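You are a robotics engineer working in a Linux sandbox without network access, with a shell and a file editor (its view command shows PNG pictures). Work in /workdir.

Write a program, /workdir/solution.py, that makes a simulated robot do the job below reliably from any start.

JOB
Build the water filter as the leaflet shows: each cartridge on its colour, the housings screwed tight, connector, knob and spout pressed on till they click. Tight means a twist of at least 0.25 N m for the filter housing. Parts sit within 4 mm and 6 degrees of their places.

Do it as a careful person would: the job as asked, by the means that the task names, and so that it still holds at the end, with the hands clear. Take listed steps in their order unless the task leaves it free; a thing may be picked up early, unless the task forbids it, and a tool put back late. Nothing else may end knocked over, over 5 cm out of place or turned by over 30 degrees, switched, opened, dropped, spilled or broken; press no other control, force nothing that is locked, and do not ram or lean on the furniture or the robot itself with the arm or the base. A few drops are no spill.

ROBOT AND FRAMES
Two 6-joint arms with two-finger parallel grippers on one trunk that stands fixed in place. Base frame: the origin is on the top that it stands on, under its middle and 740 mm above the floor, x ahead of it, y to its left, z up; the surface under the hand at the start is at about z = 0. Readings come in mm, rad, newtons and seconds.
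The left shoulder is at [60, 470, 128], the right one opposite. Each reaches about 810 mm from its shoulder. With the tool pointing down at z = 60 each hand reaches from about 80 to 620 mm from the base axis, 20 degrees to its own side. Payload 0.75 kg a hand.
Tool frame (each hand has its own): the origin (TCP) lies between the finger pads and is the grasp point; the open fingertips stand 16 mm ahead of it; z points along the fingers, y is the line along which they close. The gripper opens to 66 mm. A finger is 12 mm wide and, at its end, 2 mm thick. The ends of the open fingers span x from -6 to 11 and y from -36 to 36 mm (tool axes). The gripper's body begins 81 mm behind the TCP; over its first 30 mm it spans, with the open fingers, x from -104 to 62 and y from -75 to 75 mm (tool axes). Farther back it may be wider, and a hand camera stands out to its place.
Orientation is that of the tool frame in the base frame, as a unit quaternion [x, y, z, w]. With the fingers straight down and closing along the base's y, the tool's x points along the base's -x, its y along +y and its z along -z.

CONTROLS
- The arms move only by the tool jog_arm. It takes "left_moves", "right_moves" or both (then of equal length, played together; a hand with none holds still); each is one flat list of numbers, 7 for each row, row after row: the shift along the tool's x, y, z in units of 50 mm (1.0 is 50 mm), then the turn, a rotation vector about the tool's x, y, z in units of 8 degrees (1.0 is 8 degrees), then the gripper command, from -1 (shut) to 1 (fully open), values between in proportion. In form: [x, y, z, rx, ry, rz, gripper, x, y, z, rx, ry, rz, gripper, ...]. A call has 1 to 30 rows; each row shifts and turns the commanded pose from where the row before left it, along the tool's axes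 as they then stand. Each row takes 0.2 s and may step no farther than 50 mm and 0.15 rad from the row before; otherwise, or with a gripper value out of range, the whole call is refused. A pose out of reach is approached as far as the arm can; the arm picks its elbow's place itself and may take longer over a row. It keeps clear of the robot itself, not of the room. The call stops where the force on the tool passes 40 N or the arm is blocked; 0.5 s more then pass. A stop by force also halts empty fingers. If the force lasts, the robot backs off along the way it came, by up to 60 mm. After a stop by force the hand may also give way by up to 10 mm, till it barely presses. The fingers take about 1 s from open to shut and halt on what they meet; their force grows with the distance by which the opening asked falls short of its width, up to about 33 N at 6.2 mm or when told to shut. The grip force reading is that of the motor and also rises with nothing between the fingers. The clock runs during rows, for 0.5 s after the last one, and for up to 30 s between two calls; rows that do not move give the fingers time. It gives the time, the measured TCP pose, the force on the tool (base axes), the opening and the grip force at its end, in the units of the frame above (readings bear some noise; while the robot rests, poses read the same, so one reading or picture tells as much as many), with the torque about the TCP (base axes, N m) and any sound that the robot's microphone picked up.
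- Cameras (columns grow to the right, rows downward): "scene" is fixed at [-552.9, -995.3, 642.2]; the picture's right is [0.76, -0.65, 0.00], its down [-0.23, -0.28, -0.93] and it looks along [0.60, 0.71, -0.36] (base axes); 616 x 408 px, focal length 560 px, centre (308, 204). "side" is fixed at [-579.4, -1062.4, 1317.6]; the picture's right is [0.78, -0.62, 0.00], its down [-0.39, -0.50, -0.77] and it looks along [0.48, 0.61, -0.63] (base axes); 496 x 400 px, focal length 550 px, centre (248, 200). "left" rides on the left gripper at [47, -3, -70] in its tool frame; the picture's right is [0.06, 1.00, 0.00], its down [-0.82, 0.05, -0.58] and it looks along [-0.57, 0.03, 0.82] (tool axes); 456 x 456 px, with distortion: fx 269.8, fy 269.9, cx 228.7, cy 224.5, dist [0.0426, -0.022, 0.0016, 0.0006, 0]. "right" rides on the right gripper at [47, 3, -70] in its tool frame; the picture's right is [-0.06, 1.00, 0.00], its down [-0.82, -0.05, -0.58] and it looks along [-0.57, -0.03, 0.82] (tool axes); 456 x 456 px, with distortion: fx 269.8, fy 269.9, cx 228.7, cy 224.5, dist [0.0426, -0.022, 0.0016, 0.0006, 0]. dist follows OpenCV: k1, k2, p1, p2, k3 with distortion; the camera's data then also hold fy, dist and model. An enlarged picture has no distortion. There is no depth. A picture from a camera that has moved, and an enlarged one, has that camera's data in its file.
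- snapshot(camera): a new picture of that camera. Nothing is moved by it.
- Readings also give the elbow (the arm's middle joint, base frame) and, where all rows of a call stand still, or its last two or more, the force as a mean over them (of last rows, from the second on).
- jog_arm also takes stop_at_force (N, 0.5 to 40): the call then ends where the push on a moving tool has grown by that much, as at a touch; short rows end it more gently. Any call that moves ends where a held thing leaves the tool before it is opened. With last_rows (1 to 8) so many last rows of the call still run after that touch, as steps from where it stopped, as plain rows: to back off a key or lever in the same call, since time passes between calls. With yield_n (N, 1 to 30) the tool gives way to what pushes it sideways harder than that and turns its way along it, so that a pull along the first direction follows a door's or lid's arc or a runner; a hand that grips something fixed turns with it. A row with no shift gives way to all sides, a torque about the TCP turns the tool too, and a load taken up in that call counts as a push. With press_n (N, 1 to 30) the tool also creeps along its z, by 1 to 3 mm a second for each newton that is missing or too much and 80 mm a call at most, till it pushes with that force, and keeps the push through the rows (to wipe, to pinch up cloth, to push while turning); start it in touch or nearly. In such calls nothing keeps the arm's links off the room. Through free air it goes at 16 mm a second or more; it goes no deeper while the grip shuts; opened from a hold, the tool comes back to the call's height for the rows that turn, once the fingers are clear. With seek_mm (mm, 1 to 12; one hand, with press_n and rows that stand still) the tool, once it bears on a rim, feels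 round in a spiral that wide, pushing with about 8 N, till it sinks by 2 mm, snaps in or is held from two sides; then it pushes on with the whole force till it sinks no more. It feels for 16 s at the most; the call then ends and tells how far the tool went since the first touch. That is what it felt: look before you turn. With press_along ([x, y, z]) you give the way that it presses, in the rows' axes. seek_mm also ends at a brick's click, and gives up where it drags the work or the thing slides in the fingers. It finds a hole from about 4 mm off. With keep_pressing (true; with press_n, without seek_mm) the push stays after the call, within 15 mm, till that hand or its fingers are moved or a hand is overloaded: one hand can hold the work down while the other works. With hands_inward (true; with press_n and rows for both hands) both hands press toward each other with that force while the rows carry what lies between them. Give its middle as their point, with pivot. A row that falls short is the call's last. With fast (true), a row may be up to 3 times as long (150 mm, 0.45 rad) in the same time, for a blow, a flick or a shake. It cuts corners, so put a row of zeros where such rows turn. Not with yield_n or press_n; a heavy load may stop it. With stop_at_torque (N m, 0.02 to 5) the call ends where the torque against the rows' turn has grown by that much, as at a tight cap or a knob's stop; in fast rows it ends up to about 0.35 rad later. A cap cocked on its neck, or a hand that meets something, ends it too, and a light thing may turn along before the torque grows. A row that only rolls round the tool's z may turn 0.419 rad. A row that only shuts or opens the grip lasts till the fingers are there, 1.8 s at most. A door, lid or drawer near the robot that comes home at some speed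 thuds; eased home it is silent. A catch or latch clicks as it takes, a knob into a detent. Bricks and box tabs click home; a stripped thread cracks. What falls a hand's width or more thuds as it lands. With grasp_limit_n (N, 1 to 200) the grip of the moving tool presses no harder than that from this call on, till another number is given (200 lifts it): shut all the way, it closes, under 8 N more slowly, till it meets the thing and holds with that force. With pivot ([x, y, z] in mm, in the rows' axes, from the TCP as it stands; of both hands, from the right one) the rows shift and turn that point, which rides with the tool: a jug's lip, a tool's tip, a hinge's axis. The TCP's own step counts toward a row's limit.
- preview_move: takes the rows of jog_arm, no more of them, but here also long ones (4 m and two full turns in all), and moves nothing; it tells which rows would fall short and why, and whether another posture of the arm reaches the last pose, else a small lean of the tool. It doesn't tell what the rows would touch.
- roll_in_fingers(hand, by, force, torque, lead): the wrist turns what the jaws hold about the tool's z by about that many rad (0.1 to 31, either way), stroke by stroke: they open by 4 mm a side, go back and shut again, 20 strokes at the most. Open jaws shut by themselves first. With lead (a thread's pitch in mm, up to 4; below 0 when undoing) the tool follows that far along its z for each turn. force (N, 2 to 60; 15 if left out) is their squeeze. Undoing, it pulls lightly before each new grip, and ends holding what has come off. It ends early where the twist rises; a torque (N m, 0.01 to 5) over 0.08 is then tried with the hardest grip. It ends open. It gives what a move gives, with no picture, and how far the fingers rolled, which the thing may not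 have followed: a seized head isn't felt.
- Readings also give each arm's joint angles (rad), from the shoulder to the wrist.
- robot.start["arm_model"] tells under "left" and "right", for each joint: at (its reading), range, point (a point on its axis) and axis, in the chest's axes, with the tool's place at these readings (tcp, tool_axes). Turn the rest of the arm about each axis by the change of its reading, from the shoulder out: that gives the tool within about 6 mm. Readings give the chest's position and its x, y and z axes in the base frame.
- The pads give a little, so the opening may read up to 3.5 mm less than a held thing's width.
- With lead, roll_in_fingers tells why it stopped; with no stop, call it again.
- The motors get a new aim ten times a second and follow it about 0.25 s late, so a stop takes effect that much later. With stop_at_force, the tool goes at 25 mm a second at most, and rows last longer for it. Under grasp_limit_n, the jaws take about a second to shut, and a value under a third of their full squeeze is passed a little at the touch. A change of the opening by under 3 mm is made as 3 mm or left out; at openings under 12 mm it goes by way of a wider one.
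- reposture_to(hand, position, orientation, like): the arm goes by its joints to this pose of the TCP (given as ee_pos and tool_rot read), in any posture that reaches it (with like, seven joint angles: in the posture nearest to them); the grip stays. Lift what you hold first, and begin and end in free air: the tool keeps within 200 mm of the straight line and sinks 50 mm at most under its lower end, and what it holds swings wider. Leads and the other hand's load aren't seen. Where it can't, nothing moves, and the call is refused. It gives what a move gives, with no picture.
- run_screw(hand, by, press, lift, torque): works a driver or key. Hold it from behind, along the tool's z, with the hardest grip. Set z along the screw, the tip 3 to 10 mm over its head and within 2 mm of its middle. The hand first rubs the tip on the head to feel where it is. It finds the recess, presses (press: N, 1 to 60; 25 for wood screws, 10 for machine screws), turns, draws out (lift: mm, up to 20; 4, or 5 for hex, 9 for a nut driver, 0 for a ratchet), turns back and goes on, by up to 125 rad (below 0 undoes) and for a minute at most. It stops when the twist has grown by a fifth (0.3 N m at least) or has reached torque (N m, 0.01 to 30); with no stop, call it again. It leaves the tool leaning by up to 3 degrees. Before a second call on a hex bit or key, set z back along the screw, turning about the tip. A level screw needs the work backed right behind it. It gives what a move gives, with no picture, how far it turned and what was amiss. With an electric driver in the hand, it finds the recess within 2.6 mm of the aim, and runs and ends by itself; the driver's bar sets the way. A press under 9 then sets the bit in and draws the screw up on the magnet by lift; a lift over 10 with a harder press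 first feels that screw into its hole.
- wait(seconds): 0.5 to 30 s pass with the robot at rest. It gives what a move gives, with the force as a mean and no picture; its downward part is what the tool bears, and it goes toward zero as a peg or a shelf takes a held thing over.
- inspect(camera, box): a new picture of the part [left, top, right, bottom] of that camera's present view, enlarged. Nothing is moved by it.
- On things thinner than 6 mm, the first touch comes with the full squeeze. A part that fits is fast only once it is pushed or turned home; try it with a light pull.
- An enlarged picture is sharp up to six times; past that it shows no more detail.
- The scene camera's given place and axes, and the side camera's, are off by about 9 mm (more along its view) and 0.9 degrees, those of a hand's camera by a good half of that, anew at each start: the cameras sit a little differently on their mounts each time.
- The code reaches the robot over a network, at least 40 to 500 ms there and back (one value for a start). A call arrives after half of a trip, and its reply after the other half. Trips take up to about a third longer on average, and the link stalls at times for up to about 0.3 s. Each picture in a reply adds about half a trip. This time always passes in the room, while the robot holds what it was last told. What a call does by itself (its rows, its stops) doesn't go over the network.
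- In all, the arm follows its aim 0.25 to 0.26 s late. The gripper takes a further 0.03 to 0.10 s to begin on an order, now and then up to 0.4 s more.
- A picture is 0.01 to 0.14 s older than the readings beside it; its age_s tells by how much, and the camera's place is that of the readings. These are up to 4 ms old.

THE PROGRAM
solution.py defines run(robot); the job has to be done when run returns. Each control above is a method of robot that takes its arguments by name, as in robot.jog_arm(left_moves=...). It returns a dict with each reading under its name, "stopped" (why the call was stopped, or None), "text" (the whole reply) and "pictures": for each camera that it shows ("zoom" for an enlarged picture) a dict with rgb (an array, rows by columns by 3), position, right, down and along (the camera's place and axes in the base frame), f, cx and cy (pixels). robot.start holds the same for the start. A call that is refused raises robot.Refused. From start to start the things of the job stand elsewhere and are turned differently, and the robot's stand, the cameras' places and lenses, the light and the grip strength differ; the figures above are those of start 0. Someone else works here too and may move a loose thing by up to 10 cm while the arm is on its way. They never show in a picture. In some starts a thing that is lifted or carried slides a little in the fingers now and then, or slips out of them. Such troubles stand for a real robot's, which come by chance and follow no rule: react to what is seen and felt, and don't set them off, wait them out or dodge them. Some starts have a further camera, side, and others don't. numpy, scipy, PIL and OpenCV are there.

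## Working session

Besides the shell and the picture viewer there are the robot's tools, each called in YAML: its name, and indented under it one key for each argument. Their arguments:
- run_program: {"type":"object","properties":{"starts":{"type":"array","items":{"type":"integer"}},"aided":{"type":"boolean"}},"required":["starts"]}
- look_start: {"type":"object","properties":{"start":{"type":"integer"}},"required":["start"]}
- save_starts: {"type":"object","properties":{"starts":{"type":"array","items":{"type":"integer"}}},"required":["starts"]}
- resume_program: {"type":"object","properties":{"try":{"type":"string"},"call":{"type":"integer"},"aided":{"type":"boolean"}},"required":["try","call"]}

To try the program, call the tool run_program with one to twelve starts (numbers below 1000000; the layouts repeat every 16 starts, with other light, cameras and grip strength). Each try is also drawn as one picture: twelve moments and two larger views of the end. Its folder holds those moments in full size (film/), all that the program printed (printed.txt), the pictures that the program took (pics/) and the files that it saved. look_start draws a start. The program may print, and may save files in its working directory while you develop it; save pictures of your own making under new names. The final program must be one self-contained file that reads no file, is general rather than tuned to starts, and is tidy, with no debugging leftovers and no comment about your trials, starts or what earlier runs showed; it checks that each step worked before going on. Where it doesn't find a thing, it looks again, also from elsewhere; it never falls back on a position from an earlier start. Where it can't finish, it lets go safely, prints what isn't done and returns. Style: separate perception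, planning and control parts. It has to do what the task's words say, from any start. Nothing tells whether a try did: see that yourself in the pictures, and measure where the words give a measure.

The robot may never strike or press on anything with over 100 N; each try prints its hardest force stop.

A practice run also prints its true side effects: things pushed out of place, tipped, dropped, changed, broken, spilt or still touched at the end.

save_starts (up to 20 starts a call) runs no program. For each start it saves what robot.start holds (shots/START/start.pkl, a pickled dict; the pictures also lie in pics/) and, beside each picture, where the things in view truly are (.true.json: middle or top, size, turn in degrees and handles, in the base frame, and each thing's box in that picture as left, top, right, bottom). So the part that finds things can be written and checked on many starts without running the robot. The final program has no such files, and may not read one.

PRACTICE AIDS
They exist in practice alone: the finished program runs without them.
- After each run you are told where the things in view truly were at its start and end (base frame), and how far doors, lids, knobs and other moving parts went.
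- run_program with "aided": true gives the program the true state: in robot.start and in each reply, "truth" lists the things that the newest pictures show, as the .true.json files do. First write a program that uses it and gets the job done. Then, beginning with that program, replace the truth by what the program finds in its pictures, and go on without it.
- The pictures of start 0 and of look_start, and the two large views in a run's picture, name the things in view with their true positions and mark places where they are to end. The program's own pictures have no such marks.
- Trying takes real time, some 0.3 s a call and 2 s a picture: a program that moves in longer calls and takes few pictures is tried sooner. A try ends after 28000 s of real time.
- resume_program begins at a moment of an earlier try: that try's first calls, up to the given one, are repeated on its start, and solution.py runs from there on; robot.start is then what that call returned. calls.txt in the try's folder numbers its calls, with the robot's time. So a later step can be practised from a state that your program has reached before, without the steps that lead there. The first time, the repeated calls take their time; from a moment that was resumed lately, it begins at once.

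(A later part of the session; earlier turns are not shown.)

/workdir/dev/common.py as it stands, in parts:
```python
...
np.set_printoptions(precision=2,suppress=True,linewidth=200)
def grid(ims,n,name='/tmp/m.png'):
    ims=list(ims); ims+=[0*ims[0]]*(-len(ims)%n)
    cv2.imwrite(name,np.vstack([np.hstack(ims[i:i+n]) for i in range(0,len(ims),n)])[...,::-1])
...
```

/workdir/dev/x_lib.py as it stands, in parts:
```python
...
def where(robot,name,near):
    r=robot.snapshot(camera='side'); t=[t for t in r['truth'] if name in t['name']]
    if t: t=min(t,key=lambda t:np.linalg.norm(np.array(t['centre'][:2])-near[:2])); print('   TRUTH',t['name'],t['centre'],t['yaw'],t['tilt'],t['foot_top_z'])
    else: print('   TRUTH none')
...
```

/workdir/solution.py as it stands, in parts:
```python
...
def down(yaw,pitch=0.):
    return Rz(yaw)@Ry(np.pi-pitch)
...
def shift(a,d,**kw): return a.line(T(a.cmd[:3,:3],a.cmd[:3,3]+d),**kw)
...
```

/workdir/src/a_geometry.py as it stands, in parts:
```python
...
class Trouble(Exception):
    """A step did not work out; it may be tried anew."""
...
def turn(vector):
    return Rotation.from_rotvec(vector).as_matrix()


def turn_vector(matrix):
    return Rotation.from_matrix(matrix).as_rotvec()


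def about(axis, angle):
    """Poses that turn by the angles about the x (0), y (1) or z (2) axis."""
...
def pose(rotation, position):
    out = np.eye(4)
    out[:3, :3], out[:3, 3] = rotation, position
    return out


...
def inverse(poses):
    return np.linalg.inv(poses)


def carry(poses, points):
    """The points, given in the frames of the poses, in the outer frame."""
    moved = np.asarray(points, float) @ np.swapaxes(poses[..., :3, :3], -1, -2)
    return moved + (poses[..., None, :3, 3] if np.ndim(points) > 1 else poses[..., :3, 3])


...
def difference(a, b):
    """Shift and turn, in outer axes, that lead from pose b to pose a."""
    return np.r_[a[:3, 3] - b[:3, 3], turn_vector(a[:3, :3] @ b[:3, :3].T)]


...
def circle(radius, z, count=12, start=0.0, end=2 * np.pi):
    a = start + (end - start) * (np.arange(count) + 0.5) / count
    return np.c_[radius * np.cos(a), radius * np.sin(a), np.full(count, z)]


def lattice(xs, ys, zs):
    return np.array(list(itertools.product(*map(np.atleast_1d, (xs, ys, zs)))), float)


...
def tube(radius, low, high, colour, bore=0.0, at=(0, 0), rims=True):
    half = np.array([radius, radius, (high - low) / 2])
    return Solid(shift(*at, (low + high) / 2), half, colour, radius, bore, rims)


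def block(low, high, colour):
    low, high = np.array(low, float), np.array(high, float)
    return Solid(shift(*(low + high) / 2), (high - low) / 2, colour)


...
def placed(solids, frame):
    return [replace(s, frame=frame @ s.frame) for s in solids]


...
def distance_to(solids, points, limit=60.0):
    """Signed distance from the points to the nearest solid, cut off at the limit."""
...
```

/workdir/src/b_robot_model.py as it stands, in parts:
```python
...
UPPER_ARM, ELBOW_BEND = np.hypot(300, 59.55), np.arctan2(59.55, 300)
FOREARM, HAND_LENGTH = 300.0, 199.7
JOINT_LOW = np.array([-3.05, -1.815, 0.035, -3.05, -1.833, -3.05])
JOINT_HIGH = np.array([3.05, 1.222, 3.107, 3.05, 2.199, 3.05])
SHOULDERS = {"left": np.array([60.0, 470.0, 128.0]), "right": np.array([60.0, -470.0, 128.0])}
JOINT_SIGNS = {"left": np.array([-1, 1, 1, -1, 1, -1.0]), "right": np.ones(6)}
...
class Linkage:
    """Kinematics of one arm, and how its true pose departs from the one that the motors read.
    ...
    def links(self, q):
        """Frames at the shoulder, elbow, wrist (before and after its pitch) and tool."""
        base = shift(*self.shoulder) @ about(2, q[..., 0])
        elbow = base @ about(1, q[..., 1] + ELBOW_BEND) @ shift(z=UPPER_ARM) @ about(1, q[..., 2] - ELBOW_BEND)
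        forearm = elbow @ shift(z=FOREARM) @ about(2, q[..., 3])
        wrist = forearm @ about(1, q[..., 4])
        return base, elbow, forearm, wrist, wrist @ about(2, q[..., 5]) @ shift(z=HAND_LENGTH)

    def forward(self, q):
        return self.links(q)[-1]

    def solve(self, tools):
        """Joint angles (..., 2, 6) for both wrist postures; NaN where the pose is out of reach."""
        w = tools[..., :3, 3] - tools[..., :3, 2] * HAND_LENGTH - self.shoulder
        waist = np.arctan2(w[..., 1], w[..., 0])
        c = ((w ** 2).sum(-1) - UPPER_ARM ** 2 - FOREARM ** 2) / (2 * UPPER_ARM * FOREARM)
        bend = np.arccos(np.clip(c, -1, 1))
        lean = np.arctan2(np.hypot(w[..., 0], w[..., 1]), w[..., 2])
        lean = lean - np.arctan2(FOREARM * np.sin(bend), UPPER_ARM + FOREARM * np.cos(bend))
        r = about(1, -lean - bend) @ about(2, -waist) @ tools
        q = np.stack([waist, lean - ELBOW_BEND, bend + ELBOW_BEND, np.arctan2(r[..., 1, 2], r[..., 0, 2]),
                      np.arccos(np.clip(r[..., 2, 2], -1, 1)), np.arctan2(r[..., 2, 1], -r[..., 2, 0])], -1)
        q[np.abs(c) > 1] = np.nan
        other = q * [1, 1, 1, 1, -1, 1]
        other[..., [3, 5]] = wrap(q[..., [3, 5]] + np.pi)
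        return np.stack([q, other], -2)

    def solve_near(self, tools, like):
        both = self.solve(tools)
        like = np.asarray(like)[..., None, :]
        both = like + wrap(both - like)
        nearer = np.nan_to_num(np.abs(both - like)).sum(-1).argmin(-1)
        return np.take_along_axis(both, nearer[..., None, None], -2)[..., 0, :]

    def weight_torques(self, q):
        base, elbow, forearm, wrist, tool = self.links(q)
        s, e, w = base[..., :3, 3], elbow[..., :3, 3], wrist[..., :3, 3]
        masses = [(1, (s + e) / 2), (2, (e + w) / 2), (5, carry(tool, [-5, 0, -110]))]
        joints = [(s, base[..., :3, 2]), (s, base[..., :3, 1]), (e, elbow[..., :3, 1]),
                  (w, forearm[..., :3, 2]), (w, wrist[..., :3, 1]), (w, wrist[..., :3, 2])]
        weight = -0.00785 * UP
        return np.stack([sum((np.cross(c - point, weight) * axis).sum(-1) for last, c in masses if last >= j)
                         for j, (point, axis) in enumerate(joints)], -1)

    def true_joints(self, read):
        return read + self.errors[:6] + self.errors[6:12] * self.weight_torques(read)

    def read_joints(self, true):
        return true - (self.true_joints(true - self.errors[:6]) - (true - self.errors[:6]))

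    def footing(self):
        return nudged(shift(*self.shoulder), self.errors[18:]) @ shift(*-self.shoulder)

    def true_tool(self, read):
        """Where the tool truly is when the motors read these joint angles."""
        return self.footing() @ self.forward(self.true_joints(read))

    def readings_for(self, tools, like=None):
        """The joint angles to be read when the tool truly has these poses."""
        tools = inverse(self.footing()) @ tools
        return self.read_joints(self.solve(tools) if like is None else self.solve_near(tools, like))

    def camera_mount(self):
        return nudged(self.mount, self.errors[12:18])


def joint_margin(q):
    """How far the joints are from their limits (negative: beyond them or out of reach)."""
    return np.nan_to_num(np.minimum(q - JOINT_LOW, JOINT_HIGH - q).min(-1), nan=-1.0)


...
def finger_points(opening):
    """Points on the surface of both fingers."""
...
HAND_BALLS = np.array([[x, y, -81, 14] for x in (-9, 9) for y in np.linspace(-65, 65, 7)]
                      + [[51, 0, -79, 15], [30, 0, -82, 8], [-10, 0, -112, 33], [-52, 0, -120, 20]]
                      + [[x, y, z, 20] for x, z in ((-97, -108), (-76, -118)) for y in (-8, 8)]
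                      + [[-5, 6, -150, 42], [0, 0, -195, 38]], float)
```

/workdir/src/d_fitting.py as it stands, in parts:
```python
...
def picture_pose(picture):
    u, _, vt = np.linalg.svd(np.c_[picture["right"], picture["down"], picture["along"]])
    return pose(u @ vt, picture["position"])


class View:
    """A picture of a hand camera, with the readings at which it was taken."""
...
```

```bash
cd /workdir && python3 - <<'E'
import numpy as np
try:
    import matplotlib; matplotlib.use('Agg'); import matplotlib.pyplot as plt
    fig,ax=plt.subplots(6,2,figsize=(16,13))
    for c,s in enumerate((3,6)):
        o=np.load(f'runs/027_start{s}/o.npy')
        for j in range(6): ax[j,c].plot(np.degrees(o[:,j]),'.-'); ax[j,c].plot(np.degrees(o[:,6+j]),'.-'); ax[j,c].plot(np.degrees(o[:,j]-o[:,6+j]),'k.'); ax[j,c].grid()
    plt.tight_layout(); plt.savefig('/tmp/m.png',dpi=90)
except ImportError:
    np.set_printoptions(precision=2,suppress=True,linewidth=200)
    a,b=[np.degrees(np.load(f'runs/027_start{s}/o.npy')) for s in(3,6)]
    for x,y in zip(a,b): print('%5.2f'%x[0],x[:6]-x[6:12],y[:6]-y[6:12])
E
```

```text
 0.20 [ 0.09 -1.12 -0.46  0.45  0.16  0.19] [ 0.08 -1.1  -0.49  0.21  0.15  0.06]
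 0.40 [ 0.   -0.91 -0.66  0.26  0.17 -0.12] [ 0.09 -0.86 -0.69  0.3   0.36  0.23]
 0.60 [ 0.16 -0.7  -0.83  0.24  0.26  0.32] [ 0.09 -0.71 -0.71  0.36  0.01 -0.04]
 0.80 [-0.05 -0.54 -0.9   0.36  0.06  0.2 ] [ 0.18 -0.53 -0.7   0.23 -0.09  0.18]
 1.00 [ 0.13 -0.32 -1.11  0.31  0.26  0.04] [ 0.24 -0.37 -0.47  0.13 -0.3   0.52]
 1.20 [ 0.15 -0.4  -0.74 -0.01 -0.09  0.21] [ 0.12 -0.22 -0.64  0.25 -0.11  0.17]
 1.00 [-0.09 -0.62 -0.48  0.01 -0.28 -0.2 ] [ 0.01 -0.43 -0.44  0.08 -0.31 -0.07]
 0.80 [-0.11 -0.84 -0.26 -0.22 -0.48 -0.04] [-0.28 -0.6  -0.46  0.12  0.11 -0.21]
 0.60 [-0.11 -1.03 -0.34 -0.18  0.11 -0.14] [-0.22 -0.79 -0.25  0.01 -0.16 -0.3 ]
 0.40 [-0.21 -1.23 -0.15 -0.23 -0.13 -0.51] [-0.25 -0.93 -0.19 -0.07 -0.08 -0.58]
 0.20 [-0.2  -1.37 -0.04 -0.09 -0.25 -0.06] [ 0.01 -1.18 -0.27 -0.23 -0.15 -0.03]
 0.00 [-0.15 -1.39 -0.08  0.05 -0.15 -0.16] [-0.19 -1.35 -0.05 -0.11 -0.39 -0.43]
-0.20 [-0.11 -1.29 -0.23 -0.07 -0.09 -0.21] [-0.01 -1.36 -0.19 -0.28 -0.13  0.14]
-0.40 [-0.15 -1.39 -0.06 -0.27 -0.25  0.03] [ 0.07 -1.36 -0.34 -0.24  0.11 -0.01]
-0.60 [-0.25 -1.21 -0.26 -0.13 -0.04 -0.37] [-0.15 -1.34 -0.25 -0.19  0.09 -0.01]
-0.80 [-0.25 -1.41 -0.07 -0.01 -0.23 -0.15] [-0.08 -1.55 -0.07 -0.3  -0.11 -0.08]
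-1.00 [-0.25 -1.25 -0.28  0.03 -0.08 -0.29] [ 0.01 -1.58  0.08 -0.32 -0.23 -0.22]
-1.20 [-0.29 -1.23 -0.35  0.08  0.06 -0.47] [-0.16 -1.37 -0.2  -0.15  0.01 -0.03]
-1.00 [-0.08 -0.96 -0.62  0.03  0.08 -0.12] [-0.   -1.07 -0.5   0.08  0.28  0.1 ]
-0.80 [ 0.14 -0.81 -0.76 -0.1   0.23  0.3 ] [ 0.13 -0.91 -0.66  0.09  0.03  0.21]
-0.60 [ 0.13 -0.63 -0.74  0.19 -0.32  0.05] [ 0.03 -0.69 -0.85  0.28  0.22 -0.28]
-0.40 [ 0.31 -0.37 -0.92  0.17 -0.01  0.4 ] [-0.01 -0.53 -0.97  0.45  0.01 -0.07]
-0.20 [ 0.22 -0.21 -0.99  0.24  0.03  0.47] [ 0.04 -0.24 -1.18  0.27  0.14  0.13]
 0.00 [ 0.11 -0.32 -0.71  0.19 -0.19 -0.03] [ 0.16 -0.06 -1.13  0.35  0.15  0.25]
 0.20 [ 0.14 -0.32 -0.59  0.26 -0.07  0.26] [ 0.12  0.11 -1.24  0.33  0.27  0.13]
 0.40 [ 0.23 -0.22 -0.78  0.15  0.01  0.02] [ 0.19 -0.09 -1.03 -0.1  -0.04  0.38]
 0.60 [ 0.1  -0.07 -0.86  0.48  0.09  0.09] [ 0.14  0.07 -1.07  0.17  0.04  0.04]
 0.80 [ 0.24 -0.02 -1.06  0.17  0.26  0.41] [ 0.   -0.02 -1.18  0.36  0.35  0.04]
 1.00 [ 0.27  0.13 -1.33  0.12  0.48  0.1 ] [-0.11 -0.26 -0.89  0.44  0.09 -0.39]
 1.20 [ 0.24 -0.04 -1.22  0.02  0.38  0.19] [ 0.06 -0.03 -1.11  0.23  0.33 -0.02]
 0.00 [-0.14 -1.23 -0.16 -0.12 -0.4  -0.37] [-0.29 -1.3   0.12 -0.08 -0.51 -0.17]
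 1.20 [ 0.12 -0.23 -1.09  0.2   0.25  0.15] [-0.13 -0.04 -1.22  0.36  0.42 -0.08]
-0.30 [-0.19 -1.44 -0.37 -0.23  0.21 -0.39] [-0.2  -1.52 -0.02 -0.2  -0.21 -0.16]
-0.20 [-0.11 -1.36 -0.39  0.2   0.16 -0.26] [-0.15 -1.37 -0.17  0.17 -0.05 -0.04]
-0.10 [-0.04 -1.24 -0.52  0.41  0.26 -0.09] [-0.06 -1.25 -0.27  0.38  0.03  0.15]
 0.00 [ 0.09 -1.03 -0.79  0.08  0.39  0.08] [ 0.06 -1.09 -0.45  0.22  0.17  0.29]
 0.80 [ 0.07 -0.29 -1.16  0.36  0.34 -0.04] [ 0.02 -0.28 -1.01  0.26  0.22  0.02]
 0.70 [-0.   -0.34 -0.96  0.05  0.14 -0.2 ] [-0.04 -0.43 -0.81 -0.16 -0.09 -0.11]
 0.60 [-0.02 -0.4  -0.91 -0.19  0.13  0.2 ] [-0.15 -0.57 -0.58  0.05 -0.2  -0.23]
 0.00 [-0.06 -1.02 -0.27 -0.35 -0.4  -0.36] [-0.21 -1.14 -0.04 -0.06 -0.25 -0.45]
 2.00 [-0.05  0.01 -1.37  0.46  0.44  0.11] [-0.01  0.16 -1.22  0.38  0.2  -0.11]
 1.95 [-0.11 -0.18 -0.9   0.07  0.01 -0.12] [-0.05 -0.01 -0.93  0.07 -0.12 -0.18]
 1.90 [-0.16 -0.25 -0.8  -0.03 -0.06 -0.22] [-0.1  -0.13 -0.82 -0.03 -0.16 -0.29]
-0.10 [-0.06 -1.26 -0.13 -0.2  -0.34 -0.16] [-0.1  -1.34 -0.07 -0.15 -0.32 -0.46]
-0.10 [-0.   -1.24 -0.15 -0.21 -0.34 -0.1 ] [-0.06 -1.25 -0.2  -0.15 -0.18 -0.16]
-0.10 [-0.02 -1.16 -0.26 -0.16 -0.2  -0.12] [-0.05 -1.23 -0.2  -0.15 -0.2  -0.15]
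 2.90 [ 0.14  0.04 -1.09  0.39  0.07  0.19] [ 0.19  0.15 -1.43  0.17  0.4   0.2 ]
-0.10 [-0.08 -1.23 -0.13 -0.19 -0.38 -0.18] [-0.03 -1.34 -0.19 -0.28 -0.42 -0.27]
-0.05 [-0.07 -1.12 -0.2   0.09 -0.3  -0.25] [-0.   -1.24 -0.38  0.09 -0.27 -0.23]
 0.00 [-0.02 -1.04 -0.28  0.19 -0.24 -0.16] [ 0.01 -1.2  -0.39  0.29 -0.29 -0.04]
 0.05 [ 0.02 -0.98 -0.35  0.29 -0.19 -0.07] [-0.09 -1.14 -0.41  0.43 -0.27 -0.09]
 0.55 [ 0.21 -0.54 -0.73  0.08 -0.17  0.27] [ 0.19 -0.59 -0.99  0.19  0.36  0.14]
 0.60 [ 0.08 -0.37 -0.92  0.18  0.08  0.09] [ 0.24 -0.48 -1.11 -0.11  0.12  0.2 ]
 0.65 [ 0.07 -0.34 -0.91  0.3   0.09  0.13] [ 0.2  -0.44 -1.12  0.02  0.13  0.2 ]
 0.70 [ 0.08 -0.29 -0.9   0.41  0.08  0.18] [ 0.08 -0.41 -1.08  0.16  0.13  0.13]
 0.75 [ 0.12 -0.29 -0.77  0.3  -0.16  0.3 ] [-0.   -0.4  -0.86  0.35  0.05  0.07]
 0.80 [ 0.05 -0.3  -0.73  0.34 -0.08  0.18] [ 0.1  -0.34 -0.9   0.01  0.01  0.3 ]
 0.85 [ 0.08 -0.23 -0.82  0.29 -0.07  0.29] [ 0.07 -0.3  -0.89  0.13  0.03  0.31]
 0.90 [ 0.12 -0.19 -0.82  0.39 -0.06  0.37] [ 0.11 -0.27 -0.91  0.23  0.05  0.4 ]
```

```bash
cd /workdir && python3 - <<'E'
import json,numpy as np
# pole lean from the scene picture of start 0
p=json.load(open('start0/pics/000_scene.json'))
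R=np.c_[p['right'],p['down'],p['along']]
for u in((207,268),(203,243),(160,140),(112,35),(108,5)):
    d=R@[(u[0]-p['cx'])/p['f'],(u[1]-p['cy'])/p['f'],1]; o=np.array(p['position']); print(o+d*(-o[1]/d[1]))
for u in((380,395),(443,375),(325,345),(420,350)):
    d=R@[(u[0]-p['cx'])/p['f'],(u[1]-p['cy'])/p['f'],1]; print(o+d*(-o[2]/d[2]))
E
python3 - <<'E'
import re
s=open('/workdir/src/b_robot_model.py').read()
s=s.replace('''JOINT_LOW = np.array([-3.05, -1.815, 0.035, -3.05, -1.833, -3.05])
JOINT_HIGH = np.array([3.05, 1.222, 3.107, 3.05, 2.199, 3.05])
''','''# The ranges that are used keep the elbow and the wrist from getting straight.
JOINT_LOW = np.array([-2.1, -1.815, 0.38, -3.05, 0.1, -3.05])
JOINT_HIGH = np.array([2.1, 1.222, 3.0, 3.05, 2.199, 3.05])
''')
a=s.index('    def solve(self, tools):'); b=s.index('    def weight_torques')
s=s[:a]+'''    def reach(self, wrists):
        """The first three joint angles that put the wrist at these places; NaN where none do."""
        w = wrists - self.shoulder
        c = ((w ** 2).sum(-1) - UPPER_ARM ** 2 - FOREARM ** 2) / (2 * UPPER_ARM * FOREARM)
        bend = np.arccos(np.where(np.abs(c) > 1, np.nan, c))
        lean = np.arctan2(np.hypot(w[..., 0], w[..., 1]), w[..., 2])
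        lean = lean - np.arctan2(FOREARM * np.sin(bend), UPPER_ARM + FOREARM * np.cos(bend))
        return np.stack([np.arctan2(w[..., 1], w[..., 0]), lean - ELBOW_BEND, bend + ELBOW_BEND], -1)

    def solve(self, tools):
        q = self.reach(tools[..., :3, 3] - tools[..., :3, 2] * HAND_LENGTH)
        r = about(1, -q[..., 1] - q[..., 2]) @ about(2, -q[..., 0]) @ tools
        wrist = [np.arctan2(r[..., 1, 2], r[..., 0, 2]), np.arccos(np.clip(r[..., 2, 2], -1, 1)),
                 np.arctan2(r[..., 2, 1], -r[..., 2, 0])]
        return np.concatenate([q, np.stack(wrist, -1)], -1)

'''+s[b:]
s=s.replace('''    def readings_for(self, tools, like=None):
        """The joint angles to be read when the tool truly has these poses."""
        tools = inverse(self.footing()) @ tools
        return self.read_joints(self.solve(tools) if like is None else self.solve_near(tools, like))
''','''    def readings_for(self, tools):
        """The joint angles to be read when the tool truly has these poses."""
        return self.read_joints(self.solve(inverse(self.footing()) @ tools))
''')
s=s.replace('''                      + [[-5, 6, -150, 42], [0, 0, -195, 38]], float)
''','''                      + [[-5, 6, -150, 42], [0, 0, -195, 38]], float)


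def hand_balls(opening):
    fingers = finger_points(opening)
    return np.vstack([np.c_[fingers, np.zeros(len(fingers))], HAND_BALLS])
''')
open('/workdir/src/b_robot_model.py','w').write(s)
E
```

```text
[-6.35134965  0.         59.96743442]
[-11.6676311    0.         122.88463058]
[-8.81802682e+01 -1.13686838e-13  3.66301542e+02]
[-158.09501954    0.          565.48156264]
[-158.74311174    0.          614.66810859]
[  35.41489241 -487.54449823    0.        ]
[ 159.58669128 -523.8189634     0.        ]
[ 5.91943191e+01 -3.21605277e+02  1.13686838e-13]
[ 186.41158439 -450.01596978    0.        ]
```

```bash
cd /workdir && cat > src/c_part_models.py <<'E'

# ======================================================================
# Models: the things on the table
# ======================================================================

WHITE, TABLE, BLACK = (190, 190, 190), (105, 105, 105), (28, 28, 28)
GREEN, YELLOW, BLUE = (45, 125, 55), (175, 130, 15), (25, 65, 150)
RED, WOOD, CHROME = (165, 55, 35), (145, 108, 60), (np.nan,) * 3


@dataclass(frozen=True, eq=False)
class Rest:
    """A way to lie on the table, and the height at which the thing then is widest."""
    pose: np.ndarray
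    level: float
    has_heading: bool = True


@dataclass(frozen=True, eq=False)
class Grip:
    """A pose of the tool in a part's frame, and how much it is to be avoided."""
    tool: np.ndarray
    width: float
    cost: float


@dataclass(frozen=True, eq=False)
class Kind:
    """A kind of thing. Parts have their axis along z, and the end that goes in first at the origin."""
    name: str
    shape: list
    hull: list
    rests: list
    grips: list = ()
    is_round: bool = True

    @property
    def middle(self):
        return np.mean([s.frame[:3, 3] for s in self.hull], 0)

    @property
    def size(self):
        return 2 * max(np.linalg.norm(s.frame[:3, 3] - self.middle) + np.hypot(s.half[:2].max(), s.half[2])
                       for s in self.hull)


def standing(level, z=0.0, has_heading=False):
    return Rest(shift(z=z), level, has_heading)


def lying(radius, length):
    return Rest(shift(z=radius) @ about(1, np.pi / 2) @ shift(z=-length / 2), radius)


def upside_down(length, level):
    return Rest(shift(z=length) @ about(1, np.pi), level, False)


def grips(point, pad, width, costs, flip_cost=0.0, azimuth=0.0):
    """Grips that put the point between the pads, `pad` mm ahead of the TCP.

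    `costs` lists the slopes (deg) at which the fingers point down the part's axis. The camera is
    on the lower side of the hand, or on the upper side in the flipped grips.
    """
    return [Grip(about(2, azimuth * DEG) @ shift(*point) @ about(1, (90 + slope) * DEG) @ about(2, flip)
                 @ shift(-3, 0, -pad), width, cost + extra)
            for slope, cost in costs.items() for flip, extra in ((0, 0), (np.pi, flip_cost))
            if extra is not None and not (flip and slope == 90)]


SLAB_TOP, COLLAR_TOP = 34.2, 50.2
COLLARS = {YELLOW: (-105, 0), BLACK: (-20, 0), BLUE: (65, 0)}
INLET, OUTLET, VALVE = (-167, 0), (166.4, 19.8), (134.7, -23.9)


def base_shape():
    solids = [block([-188.5, -48.5, 2], [188.5, 48.5, 32.2], WHITE), block([-186, -46, 2], [186, 46, SLAB_TOP], WHITE)]
    for z in (7.2, SLAB_TOP - 5.7):
        corners = lattice([-184.3, 184.3], [-44.3, 44.3], z)[[0, 1, 3, 2]]
        solids += [rod(5.7, corners[k], corners[k - 1], WHITE) for k in range(4)]
    for colour, at in COLLARS.items():
        shaded = tuple(np.array(colour) * 0.3 + 40)
        solids += [tube(23, SLAB_TOP, COLLAR_TOP, WHITE, 19.6, at), tube(6, SLAB_TOP, 55.7, colour, 0, at),
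                   tube(19.7, SLAB_TOP, COLLAR_TOP - 0.02, shaded, 19.59, at, rims=False),
                   tube(19.6, SLAB_TOP, SLAB_TOP + 0.5, shaded, 0, at, rims=False)]
    return solids + [tube(11, SLAB_TOP, 49, GREEN, 0, INLET), tube(5.3, SLAB_TOP, 49.01, BLACK, 0, INLET),
                     tube(10, SLAB_TOP, 52.9, CHROME, 0, OUTLET), tube(5.8, SLAB_TOP, 52.91, CHROME, 0, OUTLET),
                     tube(9.8, SLAB_TOP, 39.8, BLACK, 0, VALVE), tube(4.1, 39.8, 52.3, CHROME, 0, VALVE)]


def spout_shape():
    bend = [(34 * (1 - np.cos(a)), 0, 120 + 34 * np.sin(a)) for a in np.linspace(0, 163 * DEG, 9)]
    line = [(0, 0, 43)] + bend
    return [tube(5, 0, 17, CHROME), tube(9, 17, 43, CHROME)] + [rod(5, a, b, CHROME) for a, b in zip(line, line[1:])]


def cartridge(name, colour):
    shape = [tube(18, 0, 6.5, WHITE), tube(17.8, 6.5, 89.8, colour), tube(18, 89.8, 95.3, WHITE, 6.9),
             tube(6.9, 89.8, 90.3, BLACK, rims=False)]
    costs = {90: 0, 75: 0.2, 60: 0.5, 45: 0.9, 30: 1.5}
    return Kind(name, shape, [tube(18, 0, 95.3, colour)], [standing(94), lying(18, 95.3)],
                grips((0, 0, 76), 8, 36, costs, 1.5))


BASE = Kind("filter base", base_shape(),
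            [block([-190, -50, 0], [190, 50, SLAB_TOP], WHITE)]
            + [tube(r, SLAB_TOP, z, WHITE, 0, at) for r, z, at in [(11, 50, INLET), (10, 53, OUTLET), (10, 52, VALVE)]
               + [(23, COLLAR_TOP, at) for at in COLLARS.values()] + [(6, 56, at) for at in COLLARS.values()]],
            [standing(40, has_heading=True)], is_round=False)

RING_SHAPE = [tube(29.5, 0.2, 4.6, RED, 24.2)]
RING = Kind("sealing ring", RING_SHAPE, RING_SHAPE, [standing(18, z=14), standing(4)],
            [grip for wall in (26.85, -26.85) for pad, extra in ((12, 0), (15.6, 2)) for grip in
             grips((0, wall, 2.5), pad, 5.3, {90: extra, 75: extra + 0.5, 60: extra + 1.2, 45: extra + 2.5}, 1.5)])

CARTRIDGES = {YELLOW: cartridge("sediment cartridge", YELLOW), BLACK: cartridge("carbon cartridge", BLACK),
              BLUE: cartridge("mineral cartridge", BLUE)}

HOUSING = Kind("filter housing", [tube(28.7, 0, 12.2, WHITE, 27), tube(28.1, 82.2, 101.4, WHITE)],
               [tube(28.5, 0, 101.4, WHITE)], [lying(28.3, 101.4), standing(100), upside_down(101.4, 100)],
               grips((0, 0, 76), 3, 56, {60: 0.8, 50: 0.2, 40: 0, 30: 0.2, 20: 0.6, 10: 1.2, -45: 1}, 0.3)
               + grips((0, 0, 90), 3, 56, {90: 0, 75: 0.3}))

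KNOB = Kind("flow knob", [tube(14.3, 0, 18.7, BLACK)], [tube(14.3, 0, 21, BLACK)], [standing(12), lying(14.3, 21)],
            grips((0, 0, 12), 8, 28, {90: 0, 75: 0.4, 60: 1, 45: 2}, 1.0))

CONNECTOR_SHAPE = [tube(5, 0, 13.7, WHITE), tube(9.3, 13.7, 31.7, GREEN), tube(4.7, 31.7, 49.7, WHITE)]
CONNECTOR = Kind("hose connector", CONNECTOR_SHAPE, CONNECTOR_SHAPE, [lying(9.4, 49.7)],
                 grips((0, 0, 23), 11, 19, {90: 0, 75: 0.1, 60: 0.6, 50: 0.2, 40: 0, 30: 0.2, 20: 0.8}))

SPOUT = Kind("filter spout", spout_shape(), spout_shape(),
             [Rest(shift(-20, side * -80, 9) @ about(0, side * -91.8 * DEG), 7) for side in (1, -1)],
             grips((0, 0, 126), 3, 10, {90: 0, 75: 0.3, 105: 0.4, 60: 0.8}, None)
             + [grip for azimuth in (90, -90, 60, -60, 120, -120, 30, -30) for grip in
                grips((0, 0, 72), 11, 10, {45: 1.5, 30: 1.5, 15: 2}, 0.0, azimuth)], is_round=False)

BOARD_SHAPE = [block([-35, -125, 0], [35, 125, 5], WOOD)] + [block([x - 2, -125, 5], [x + 2, 125, 14], WOOD)
                                                             for x in (-12, 12)]
BOARD = Kind("ribbed board", BOARD_SHAPE, BOARD_SHAPE, [standing(8, has_heading=True)], is_round=False)

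HOLDER_HULL = [block([-35, -75, 0], [35, 75, 25], WOOD)]
HOLDER = Kind("spout holder", HOLDER_HULL + [tube(5.5, 24, 25.01, BLACK, at=(0, -40))], HOLDER_HULL,
              [standing(24, has_heading=True)], is_round=False)
SPOUT_IN_HOLDER = shift(0, 45, 5)

# The pole between the arms, and what the arms stand on.
FURNITURE = [tube(48, 0, 60, BLACK), tube(40, 60, 135, BLACK), rod(24, (0, 0, 100), (-160, 0, 570), BLACK)] + [
    tube(radius, low, high, BLACK, at=shoulder[:2])
    for shoulder in SHOULDERS.values() for radius, low, high in ((110, 0, 25), (80, 25, 90), (55, 90, 170))]
E
cat > src/g_planning.py <<'E'


# ======================================================================
# Planning
# ======================================================================

STANDOFF, LIFT = 85.0, 45.0
AZIMUTHS = about(2, np.arange(24) * 15 * DEG)


def surface_balls(solids):
    """Balls (x, y, z, radius) that fill out round solids."""
    balls = []
    for s in solids:
        radius = min(s.radius, s.half[2], 9.0)
        for z in np.linspace(-1, 1, 2 + int(s.half[2] / 10)) * (s.half[2] - radius):
            centres = circle(s.radius - radius, z, 1 + int((s.radius - radius) / 2))
            balls.append(np.c_[carry(s.frame, centres), np.full(len(centres), radius)])
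    return np.vstack(balls)


def clearances(linkage, joints, balls, obstacles):
    """How far the forearm, and the balls that ride with the tool, stay from the obstacles and the table."""
    _, elbow, forearm, _, tool = (linkage.footing() @ link for link in linkage.links(linkage.true_joints(joints)))
    along = np.linspace(0.15, 1, 6)[:, None]
    arm = elbow[..., None, :3, 3] * (1 - along) + forearm[..., None, :3, 3] * along
    centres = np.concatenate([carry(tool, balls[:, :3]), arm], -2)
    radii = np.r_[balls[:, 3], np.full(len(along), 36.0)]
    return (distance_to(obstacles, centres, 85.0) - radii).min(-1), (centres[..., 2] - radii).min(-1)


def arm_hull(linkage, joints):
    """Solids around a whole arm, for the other one to keep off."""
    _, elbow, forearm, _, tool = linkage.links(linkage.true_joints(joints))
    return [rod(55, linkage.shoulder, elbow[:3, 3], BLACK), rod(45, elbow[:3, 3], forearm[:3, 3], BLACK),
            *placed([block([-112, -76, -230], [62, 76, -65], BLACK), block([-25, -60, -65], [28, 60, 17], BLACK)], tool)]


def posture_costs(linkage, tools, way, balls, obstacles, least=1.0):
    """Cost of moving straight between each tool pose and that pose shifted by `way`; infinite if it can't be done."""
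    path = np.repeat(tools[:, None], 4, 1)
    path[..., :3, 3] += np.array([0, 0.15, 0.5, 1])[:, None] * np.broadcast_to(way, (len(tools), 3))[:, None]
    joints = linkage.readings_for(path)
    margin = joint_margin(joints).min(1)
    sweep = np.nan_to_num(np.abs(np.diff(joints, axis=1))).max((1, 2))
    costs = np.full(len(tools), np.inf)
    able = (margin > 0.07) & (sweep < 0.6)
    if able.any():
        gap, floor = (c.min(1) for c in clearances(linkage, joints[able], balls, obstacles))
        cost = 2 * (np.maximum(0.35 - margin[able], 0) / 0.28) ** 2 + sweep[able]
        cost += (np.abs(joints[able, 0]) @ [0, 0, 0, 0.2, 0, 0.08]) ** 2 + 0.15 * np.maximum(joints[able, 0, 4] - 1.6, 0)
        cost += 3 * (np.maximum(12 - gap, 0) / 10) ** 2 + 0.5 * np.maximum(30 - gap, 0) / 30
        costs[able] = np.where((gap > least) & (floor > 0.3), cost, np.inf)
    return costs


def jaw_opening(grip):
    return min(FULL_OPENING, grip.width + 18)


def grip_costs(linkage, kind, part_poses, choices, obstacles, rise):
    """Cost of each grip (rows) on the part at each pose (columns).

    The open hand comes or goes along its fingers, and the part goes or comes straight up or down.
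    """
    costs = []
    for grip in choices:
        balls = hand_balls(jaw_opening(grip))
        tools = part_poses @ grip.tool
        cost = posture_costs(linkage, tools, -STANDOFF * tools[:, :3, 2], balls, obstacles)
        able = np.isfinite(cost)
        cost[able] = (cost[able] + posture_costs(linkage, tools[able], rise * UP, balls, obstacles)) / 2
        costs.append(cost + 12 * np.abs(tools[:, 2, 1]))
    return np.array(costs)


def fitting_grips(kind):
    """The grips at which the hand, on its way in, keeps off the part itself."""
    fitting = []
    for grip in kind.grips:
        balls = hand_balls(jaw_opening(grip))
        path = np.array([grip.tool @ shift(z=-back) for back in np.linspace(0, STANDOFF, 12)])
        gaps = distance_to(kind.hull, carry(path, balls[:, :3])) - balls[:, 3]
        if gaps.min() > 2 and gaps[:, balls[:, 3] > 0].min() > 6:
            fitting.append(grip)
    return fitting


@dataclass
class Transfer:
    """How one arm takes a part to a goal. The turns are those about the part's own axis."""
    cost: float
    linkage: Linkage = None
    grip: Grip = None
    pick_turn: np.ndarray = None
    place_turn: np.ndarray = None


def turns_of(kind):
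    return AZIMUTHS if kind.is_round else AZIMUTHS[:1]


def best_transfer(kind, picks, places):
    """The cheapest way, given for each arm the costs of all grips at the part and at the goal."""
    best, choices = Transfer(np.inf), fitting_grips(kind)
    for linkage in picks:
        totals = picks[linkage].min(1) + places[linkage].min(1) + [grip.cost for grip in choices]
        k = totals.argmin()
        if totals[k] < best.cost:
            turns = turns_of(kind)
            best = Transfer(totals[k], linkage, choices[k], turns[picks[linkage][k].argmin()],
                            turns[places[linkage][k].argmin()])
    return best


def costs_at(linkages, kind, part_pose, obstacles, rise=LIFT):
    choices = fitting_grips(kind)
    return {linkage: grip_costs(linkage, kind, part_pose @ turns_of(kind), choices, obstacles, rise)
            for linkage in linkages}


def raised(linkage, joints, height):
    """The posture with the tool lifted to the height, and drawn in where the arm is too short for that."""
    _, _, forearm, _, tool = linkage.links(joints)
    wrist = forearm[:3, 3] - linkage.shoulder + max(height - tool[2, 3], 0) * UP
    wrist[2] = min(wrist[2], 520)
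    wrist[:2] *= min(1.0, np.sqrt(592 ** 2 - wrist[2] ** 2) / np.hypot(*wrist[:2]))
    out = np.r_[linkage.reach(wrist + linkage.shoulder), joints[3:]]
    out[4] -= (out[1:3].sum() - joints[1:3].sum()) * np.cos(joints[3])
    return np.clip(out, JOINT_LOW + 0.05, JOINT_HIGH - 0.05)


def between(linkage, waypoints, most_mm, most_turn):
    """Postures along the straight legs between the waypoints, spaced within the limits; without the first."""
    postures = []
    for a, b in zip(waypoints, waypoints[1:]):
        fine = linkage.forward(np.linspace(a, b, 13))
        steps = np.array([difference(p, q) for p, q in zip(fine, fine[1:])])
        need = max(np.linalg.norm(steps[:, :3], axis=1).max() / most_mm,
                   np.linalg.norm(steps[:, 3:], axis=1).max() / most_turn)
        postures += list(np.linspace(a, b, int(12 * need) + 2)[1:])
    return np.array(postures)


def plan_route(linkage, start, goal, balls, obstacles):
    """Waypoints from one posture to another, over whatever stands between."""
    def gaps_at(postures):
        return np.minimum(*clearances(linkage, postures, balls, obstacles))

    heights = (0, 150, 210, 280, 350, 420)
    routes = [[start, goal]] + [[start, raised(linkage, start, a), raised(linkage, goal, b), goal]
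                                for a, b in itertools.product(heights, heights) if 0 < a + b and abs(a - b) < 160]
    drawn_in = [np.r_[q[0], -0.55, 1.6, 0, 1.9, q[5]] for q in (start, goal)]
    routes.append([start, raised(linkage, start, 300), *drawn_in, raised(linkage, goal, 300), goal])
    needed = min(12.0, gaps_at(np.array([start, goal])).min() - 2)
    best, least = None, np.inf
    for route in routes:
        postures = between(linkage, route, 18, 0.14)
        gaps = gaps_at(postures)
        cost = len(postures) + (np.maximum(45 - gaps, 0) ** 2).sum() / 60
        if gaps.min() > needed and cost < least:
            best, least = route, cost
        if best is route and gaps.min() > 45:
            break
    if best is None:
        raise Trouble("there is no free way for the arm")
    return best


def viewpoints(linkage, target, distances, elevations, balls, obstacles, rolls=(0,)):
    """Postures from which the camera sees the target past the fingers, with their costs and the camera's places."""
    bearing = np.arctan2(*(target - linkage.shoulder)[1::-1])
    options = np.array(list(itertools.product(distances, elevations, np.arange(-120, 121, 20), rolls)), float)
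    distance, (elevation, azimuth, roll) = options[:, 0], options[:, 1:].T * DEG
    sights = shift(*target) @ about(2, bearing + azimuth) @ about(1, np.pi / 2 + elevation) @ about(2, roll)
    sights[:, :3, 3] -= distance[:, None] * sights[:, :3, 2]
    tools = sights @ about(1, 19 * DEG) @ shift(*-linkage.camera_mount()[:3, 3])
    costs = posture_costs(linkage, tools, np.zeros(3), balls, obstacles, least=30)
    able = np.isfinite(costs) & (tools[:, 2, 3] > 70)
    return linkage.readings_for(tools[able]), costs[able], sights[able, :3, 3]


def spread_out(postures, count):
    """So many of the postures, as unlike as can be, in an order that saves travel."""
    scaled = postures * [2.5, 2, 2, 1.2, 1.5, 0.8]
    chosen = [np.linalg.norm(scaled - scaled.mean(0), axis=1).argmin()]
    while len(chosen) < min(count, len(postures)):
        chosen.append(np.linalg.norm(scaled[:, None] - scaled[chosen], axis=2).min(1).argmax())
    order = [chosen.pop(0)]
    while chosen:
        order.append(chosen.pop(np.linalg.norm(scaled[chosen] - scaled[order[-1]], axis=1).argmin()))
    return postures[order]
E
cat > src/h_arm_control.py <<'E'


# ======================================================================
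# Control: one arm
# ======================================================================

# How far each joint's aim can change, either way from the middle, before friction lets the joint move.
JOINT_PLAY = np.array([0.12, 0.48, 0.4, 0.15, 0.12, 0.15]) * DEG


class Arm:
    """Moves one arm, and keeps its latest readings and the posture that it was last told to take."""

    def __init__(self, robot, side):
        self.robot, self.side = robot, side
        reading = self.read_pose(robot.start)
        self.linkage = Linkage(side, inverse(reading) @ picture_pose(self.fresh_picture()))
        self.heard = []
        self.take(robot.start)
        self.aim, self.aim_is_known = self.joints, False
        self.slack_used = np.zeros(6)
        self.jaws = self.opening
        self.held_width = None

    def read_pose(self, reply):
        return pose(Rotation.from_quat(reply[f"{self.side}_tool_rot"]).as_matrix(), reply[f"{self.side}_ee_pos"])

    def take(self, reply):
        self.joints = self.linkage.solve(self.read_pose(reply))
        self.force = np.array(reply[f"{self.side}_wrist_force"])
        self.opening = reply[f"{self.side}_gripper_width"]
        if reply.get("heard"):
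            self.heard.append(str(reply["heard"]))

    @property
    def tool(self):
        return self.linkage.true_tool(self.joints)

    def fresh_picture(self):
        return self.robot.snapshot(camera=self.side)["pictures"][self.side]

    def view(self, target=None, size=None):
        """A new picture; with a target, one that is enlarged to about that size (mm) around it."""
        view = self.as_view(self.fresh_picture() if target is None else self.enlarged(target, size))
        return view

    def enlarged(self, target, size):
        x, y, depth = carry(inverse(self.tool @ self.linkage.camera_mount()), target)
        depth = max(depth, 30.0)
        half = np.clip(135 * size / depth, 45, 228)
        centre = np.clip(228 + 270 * np.array([x, y]) / depth, half, 456 - half)
        box = [int(v) for v in (*(centre - half), *(centre + half))]
        return self.robot.inspect(camera=self.side, box=box)["pictures"]["zoom"]

    def as_view(self, picture):
        joints = self.linkage.solve(picture_pose(picture) @ inverse(self.linkage.mount))
        return View(picture, self.linkage, joints, self.opening)

    def play(self, postures):
        """Run through the postures, a row each."""
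        poses = self.linkage.forward(np.vstack([self.aim, postures]))
        steps = inverse(poses[:-1]) @ poses[1:]
        rows = np.c_[steps[:, :3, 3] / 50, turn_vector(steps[:, :3, :3]) / (8 * DEG),
                     np.full(len(steps), min(2 * self.jaws / FULL_OPENING - 1, 1.0))]
        for first in range(0, len(rows), 30):
            before, aim = self.joints, postures[first:first + 30][-1]
            reply = self.robot.jog_arm(**{f"{self.side}_moves": rows[first:first + 30].ravel().tolist()})
            self.take(reply)
            self.slack_used += (aim - self.aim) - (self.joints - before)
            self.slack_used = np.clip(self.slack_used, -JOINT_PLAY, JOINT_PLAY)
            self.aim = aim
            if reply["stopped"]:
                self.aim, self.aim_is_known = self.joints, False
                raise Trouble(f"the {self.side} arm stopped: {reply['stopped']}")
            if self.held_width and self.opening < 0.5 * self.held_width:
                raise Trouble("the part slipped out of the fingers")

    def renew_aim(self, joints):
        """Go to a posture by an absolute command, after which the aim is known again."""
        tool = self.linkage.forward(joints)
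        like = np.insert(joints * JOINT_SIGNS[self.side], 2, 0.0)
        try:
            self.take(self.robot.reposture_to(hand=self.side, position=tool[:3, 3].tolist(), like=like.tolist(),
                                              orientation=Rotation.from_matrix(tool[:3, :3]).as_quat().tolist()))
            self.aim, self.aim_is_known = joints, True
        except self.robot.Refused:
            self.aim = self.joints

    def follow(self, waypoints):
        """Travel through free air and come to rest."""
        postures = between(self.linkage, [self.aim, *waypoints], 42, 0.135)
        self.play(np.vstack([postures, postures[-1]]))
        strayed = difference(self.linkage.forward(self.joints), self.linkage.forward(self.aim))
        if not self.aim_is_known or np.linalg.norm(strayed[:3]) > 22 or np.abs(self.joints - self.aim).max() > 0.3:
            self.renew_aim(self.aim)

    def slide(self, way):
        """Shift the aim along a straight line, as far as the arm reaches."""
        count = 1 + int(np.linalg.norm(way) / 20)
        start = self.linkage.true_tool(self.aim)
        postures = self.linkage.readings_for(np.array([shift(*way * (k + 1) / count) @ start for k in range(count)]))
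        jumps = np.abs(np.diff(np.vstack([self.aim, postures]), axis=0)).max(1)
        usable = np.cumprod((joint_margin(postures) > -0.08) & (jumps < 0.8)).astype(bool)
        if not usable[0]:
            raise Trouble("the arm is at the end of its reach")
        self.play(postures[usable])

    def set_jaws(self, opening):
        self.jaws = opening
        self.play(self.aim[None])

    def steer(self, goal, point, loosen=True):
        """One step that brings the point (tool frame) to where it is with the tool at the goal.

        A joint that has to change its direction is first taken through its play.
        """
        error = difference(goal, self.tool)[3:]
        size = np.linalg.norm(error)
        rotation = turn(error * (min(0.7, 0.1 / size) if size > 0.5 * DEG else 0)) @ self.tool[:3, :3]
        here = carry(self.tool, point)
        way = carry(goal, point) - here
        target = pose(rotation, here + way * min(1.0, 25 / np.linalg.norm(way)) - rotation @ point)
        change = self.linkage.readings_for(target) - self.linkage.readings_for(self.tool)
        if not np.abs(change).max() < 0.7:
            raise Trouble("the arm is at the end of its reach")
        if loosen:
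            wanted = np.clip(np.abs(change) / (0.1 * DEG) - 0.4, 0, 1)
            change += wanted * (np.sign(change) * JOINT_PLAY - self.slack_used)
        self.play(between(self.linkage, [self.aim, self.aim + change], 42, 0.135))
E
cat > dev/build.sh <<'E'
#!/bin/bash
# build.sh [extra files]: solution.py from the sources, with optional practice code appended
cd /workdir; cat src/*.py "$@" > solution.py
E
chmod +x dev/build.sh
cat > dev/p_servo.py <<'E'

np.set_printoptions(precision=1,suppress=True,linewidth=200)
def run(robot):
    A=Arm(robot,'right'); K=A.linkage; rng=np.random.default_rng(0)
    for at,yaw,e in(((330,-160,230),.9,90),((250,-380,230),1.,45),((300,30,230),1.3,60)):
        M=shift(*at)@about(2,yaw)@about(1,(90+e)*DEG); tip=inverse(M)@np.r_[np.array(at)-[0,0,70],1]
        for loosen in(True,False,True,False):
            A.follow([K.readings_for(shift(*rng.normal(0,25,2),60)@M)]); A.follow([K.readings_for(shift(z=30)@M)]); out=[]
            for k in range(13):
                h=(carry(A.tool,tip[:3])-carry(M,tip[:3])); out.append('(%.1f %.1f %.1f)'%tuple(h))
                A.steer(shift(z=h[2]-(5 if k<3 else 2))@M,tip[:3],loosen)
            print(loosen,' '.join(out))
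E
dev/build.sh dev/p_servo.py
```

```text
(no output)
```

run_program:
  starts: [3]
  aided: true

```text
start 3: the program ran to its end; ended at 187 s after 182 calls; force stops 0; side effects: none; picture: runs/028_start3/film.png
truly, at the start (base frame, mm): filter base middle [295.0, 50.0, 29.0], turned -90.0 degrees; sealing ring middle [184.0, 354.0, 17.0], turned -93.0 degrees; sediment cartridge middle [458.0, 473.0, 48.0], turned 139.0 degrees; sealing ring middle [274.0, 350.0, 17.0], turned -93.0 degrees; carbon cartridge middle [131.0, 250.0, 48.0], turned 101.0 degrees; sealing ring middle [364.0, 345.0, 17.0], turned -93.0 degrees; mineral cartridge middle [446.0, 275.0, 48.0], turned 49.0 degrees; filter housing middle [233.0, -371.0, 28.0], turned -117.0 degrees; filter housing middle [446.0, -166.0, 28.0], turned 78.0 degrees; filter housing middle [430.0, 106.0, 28.0], turned 121.0 degrees; hose connector middle [209.0, -84.0, 10.0], turned 137.0 degrees; flow knob middle [457.0, -64.0, 11.0], turned -126.0 degrees; filter spout middle [504.0, -369.0, 85.0], turned -41.0 degrees; ribbed board middle [274.0, 350.0, 7.0], turned -93.0 degrees; filter leaflet middle [609.0, 50.0, 133.0], turned -90.0 degrees; spout holder middle [483.0, -333.0, 13.0], turned -101.0 degrees
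truly, at the end (base frame, mm): filter base middle [295.0, 50.0, 29.0], turned -90.0 degrees; sealing ring middle [184.0, 354.0, 17.0], turned -93.0 degrees; sediment cartridge middle [458.0, 473.0, 48.0], turned 139.0 degrees; sealing ring middle [274.0, 350.0, 17.0], turned -93.0 degrees; carbon cartridge middle [131.0, 250.0, 48.0], turned 101.0 degrees; sealing ring middle [364.0, 345.0, 17.0], turned -93.0 degrees; mineral cartridge middle [446.0, 275.0, 48.0], turned 49.0 degrees; filter housing middle [233.0, -371.0, 28.0], turned -117.0 degrees; filter housing middle [446.0, -166.0, 28.0], turned 78.0 degrees; filter housing middle [430.0, 106.0, 28.0], turned 121.0 degrees; hose connector middle [209.0, -84.0, 10.0], turned 137.0 degrees; flow knob middle [457.0, -64.0, 11.0], turned -126.0 degrees; filter spout middle [504.0, -369.0, 85.0], turned -41.0 degrees; ribbed board middle [274.0, 350.0, 7.0], turned -93.0 degrees; filter leaflet middle [609.0, 50.0, 133.0], turned -90.0 degrees
0.6 -1.2 -7.8) (0.6 0.5 -10.3) (-0.9 -1.4 -14.5) (-0.6 -1.4 -17.3) (0.5 0.1 -20.6) (0.6 -0.2 -23.6) (-0.2 -0.8 -26.8) (-0.3 -1.1 -28.8)
False (0.1 -1.8 17.2) (0.2 0.3 12.6) (-0.2 0.4 8.1) (0.1 0.8 3.4) (-0.2 -0.0 1.4) (-0.4 -0.0 -0.4) (0.1 0.5 -1.2) (0.3 0.3 -4.1) (0.9 0.1 -5.3) (-0.1 -1.0 -8.1) (0.3 -0.4 -8.6) (-0.1 -0.8 -12.5) (0.2 -0.4 -14.2)
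True (-0.5 0.3 23.2) (-0.4 0.7 13.5) (0.3 -1.1 7.7) (0.8 -0.5 3.0) (0.6 -0.6 0.7) (-0.3 -0.3 -2.4) (0.5 0.8 -4.5) (-0.9 -0.0 -7.2) (-0.9 0.0 -9.4) (-0.4 0.3 -12.3) (-0.9 -0.2 -16.3) (-0.6 -1.1 -18.0) (-0.2 -0.7 -21.4)
False (0.6 -1.1 18.7) (0.2 -0.7 13.8) (0.1 0.9 10.4) (0.0 1.0 5.3) (-1.2 -0.3 2.9) (-0.4 0.5 1.4) (-0.1 0.5 0.0) (-0.3 0.4 -2.9) (0.6 -0.1 -4.8) (0.1 -0.8 -7.9) (0.6 -0.4 -8.3) (0.5 -0.2 -10.3) (0.2 -0.5 -12.8)
True (-1.0 -2.3 29.0) (0.4 0.1 24.1) (-0.8 0.1 19.9) (0.6 -0.2 15.0) (0.2 -0.3 12.2) (0.6 0.3 9.3) (-0.6 0.6 7.6) (-0.8 -0.3 4.7) (-0.3 0.5 1.8) (-0.9 0.2 -2.3) (-0.9 0.2 -6.3) (-0.4 0.3 -9.9) (-0.1 0.3 -11.7)
False (-3.8 -0.6 28.7) (1.0 0.5 23.6) (0.2 0.0 18.1) (-0.1 -0.7 12.8) (0.0 -1.1 10.1) (1.1 0.6 8.2) (0.4 -0.1 6.6) (-0.5 0.1 4.4) (-0.4 0.3 2.5) (-0.0 -0.6 0.3) (0.6 -0.4 -1.4) (0.2 0.0 -3.6) (-0.6 0.4 -5.1)
True (-1.6 -1.5 30.1) (1.2 0.7 24.1) (0.2 -0.9 17.6) (0.6 0.9 12.3) (-0.4 0.5 9.6) (1.0 -0.6 6.0) (-0.9 -0.3 2.5) (0.1 -0.3 -0.3) (-1.2 0.5 -4.8) (-1.4 1.0 -10.6) (-0.2 0.8 -14.0) (-1.3 -0.9 -19.3) (-3.0 -0.4 -24.3)
False (-1.3 -1.5 29.4) (-0.6 -0.7 24.4) (0.1 0.3 19.4) (-0.3 -0.1 13.7) (1.4 0.4 11.6) (0.6 -0.9 8.9) (-0.2 0.4 6.0) (-0.1 0.4 4.7) (-0.4 -0.1 2.6) (-0.4 -0.3 0.5) (-0.3 -0.4 -0.5) (0.4 0.1 -2.7) (-0.6 0.1 -5.4)
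True (-2.6 -2.7 27.6) (-1.0 0.0 20.9) (0.9 0.1 12.1) (1.0 -0.3 5.5) (1.6 0.7 -3.5) (-0.3 -1.1 -8.9) (-0.5 -0.9 -14.2) (-1.1 -2.0 -18.1) (-1.4 -0.7 -21.2) (-0.8 0.7 -21.3) (-1.1 -0.3 -25.9) (0.7 -1.9 -30.9) (0.0 -1.3 -31.3)
False (-0.8 0.1 10.7) (-0.5 -1.0 5.6) (1.0 -0.4 1.1) (1.3 0.2 -2.7) (0.8 -0.5 -6.5) (0.4 -0.2 -8.0) (0.4 0.1 -9.1) (-0.8 -0.6 -12.1) (-0.5 -0.1 -11.8) (-0.3 0.5 -11.1) (-0.0 0.7 -13.8) (-0.2 0.2 -16.2) (-0.4 0.2 -18.8)
True (-0.4 -0.3 10.6) (-0.6 0.4 5.6) (-0.2 0.7 1.1) (-0.2 -1.2 -4.0) (0.7 0.5 -6.5) (-0.4 -1.8 -9.9) (0.3 -0.6 -9.5) (1.6 1.4 -9.0) (-0.4 -1.5 -12.8) (0.5 -0.4 -14.5) (1.4 1.5 -15.1) (-0.7 1.3 -19.8) (-1.3 0.9 -24.1)
False (2.0 -0.6 11.2) (1.3 -0.4 6.6) (-1.0 0.3 1.3) (-1.2 -0.3 -3.8) (-0.9 0.2 -3.8) (-0.8 0.9 -4.7) (0.4 -0.3 -7.4) (0.5 -0.1 -8.4) (0.2 -0.8 -12.2) (0.8 -0.2 -11.8) (0.7 -0.8 -14.0) (0.9 0.1 -14.6) (-0.3 -0.1 -18.2)
```

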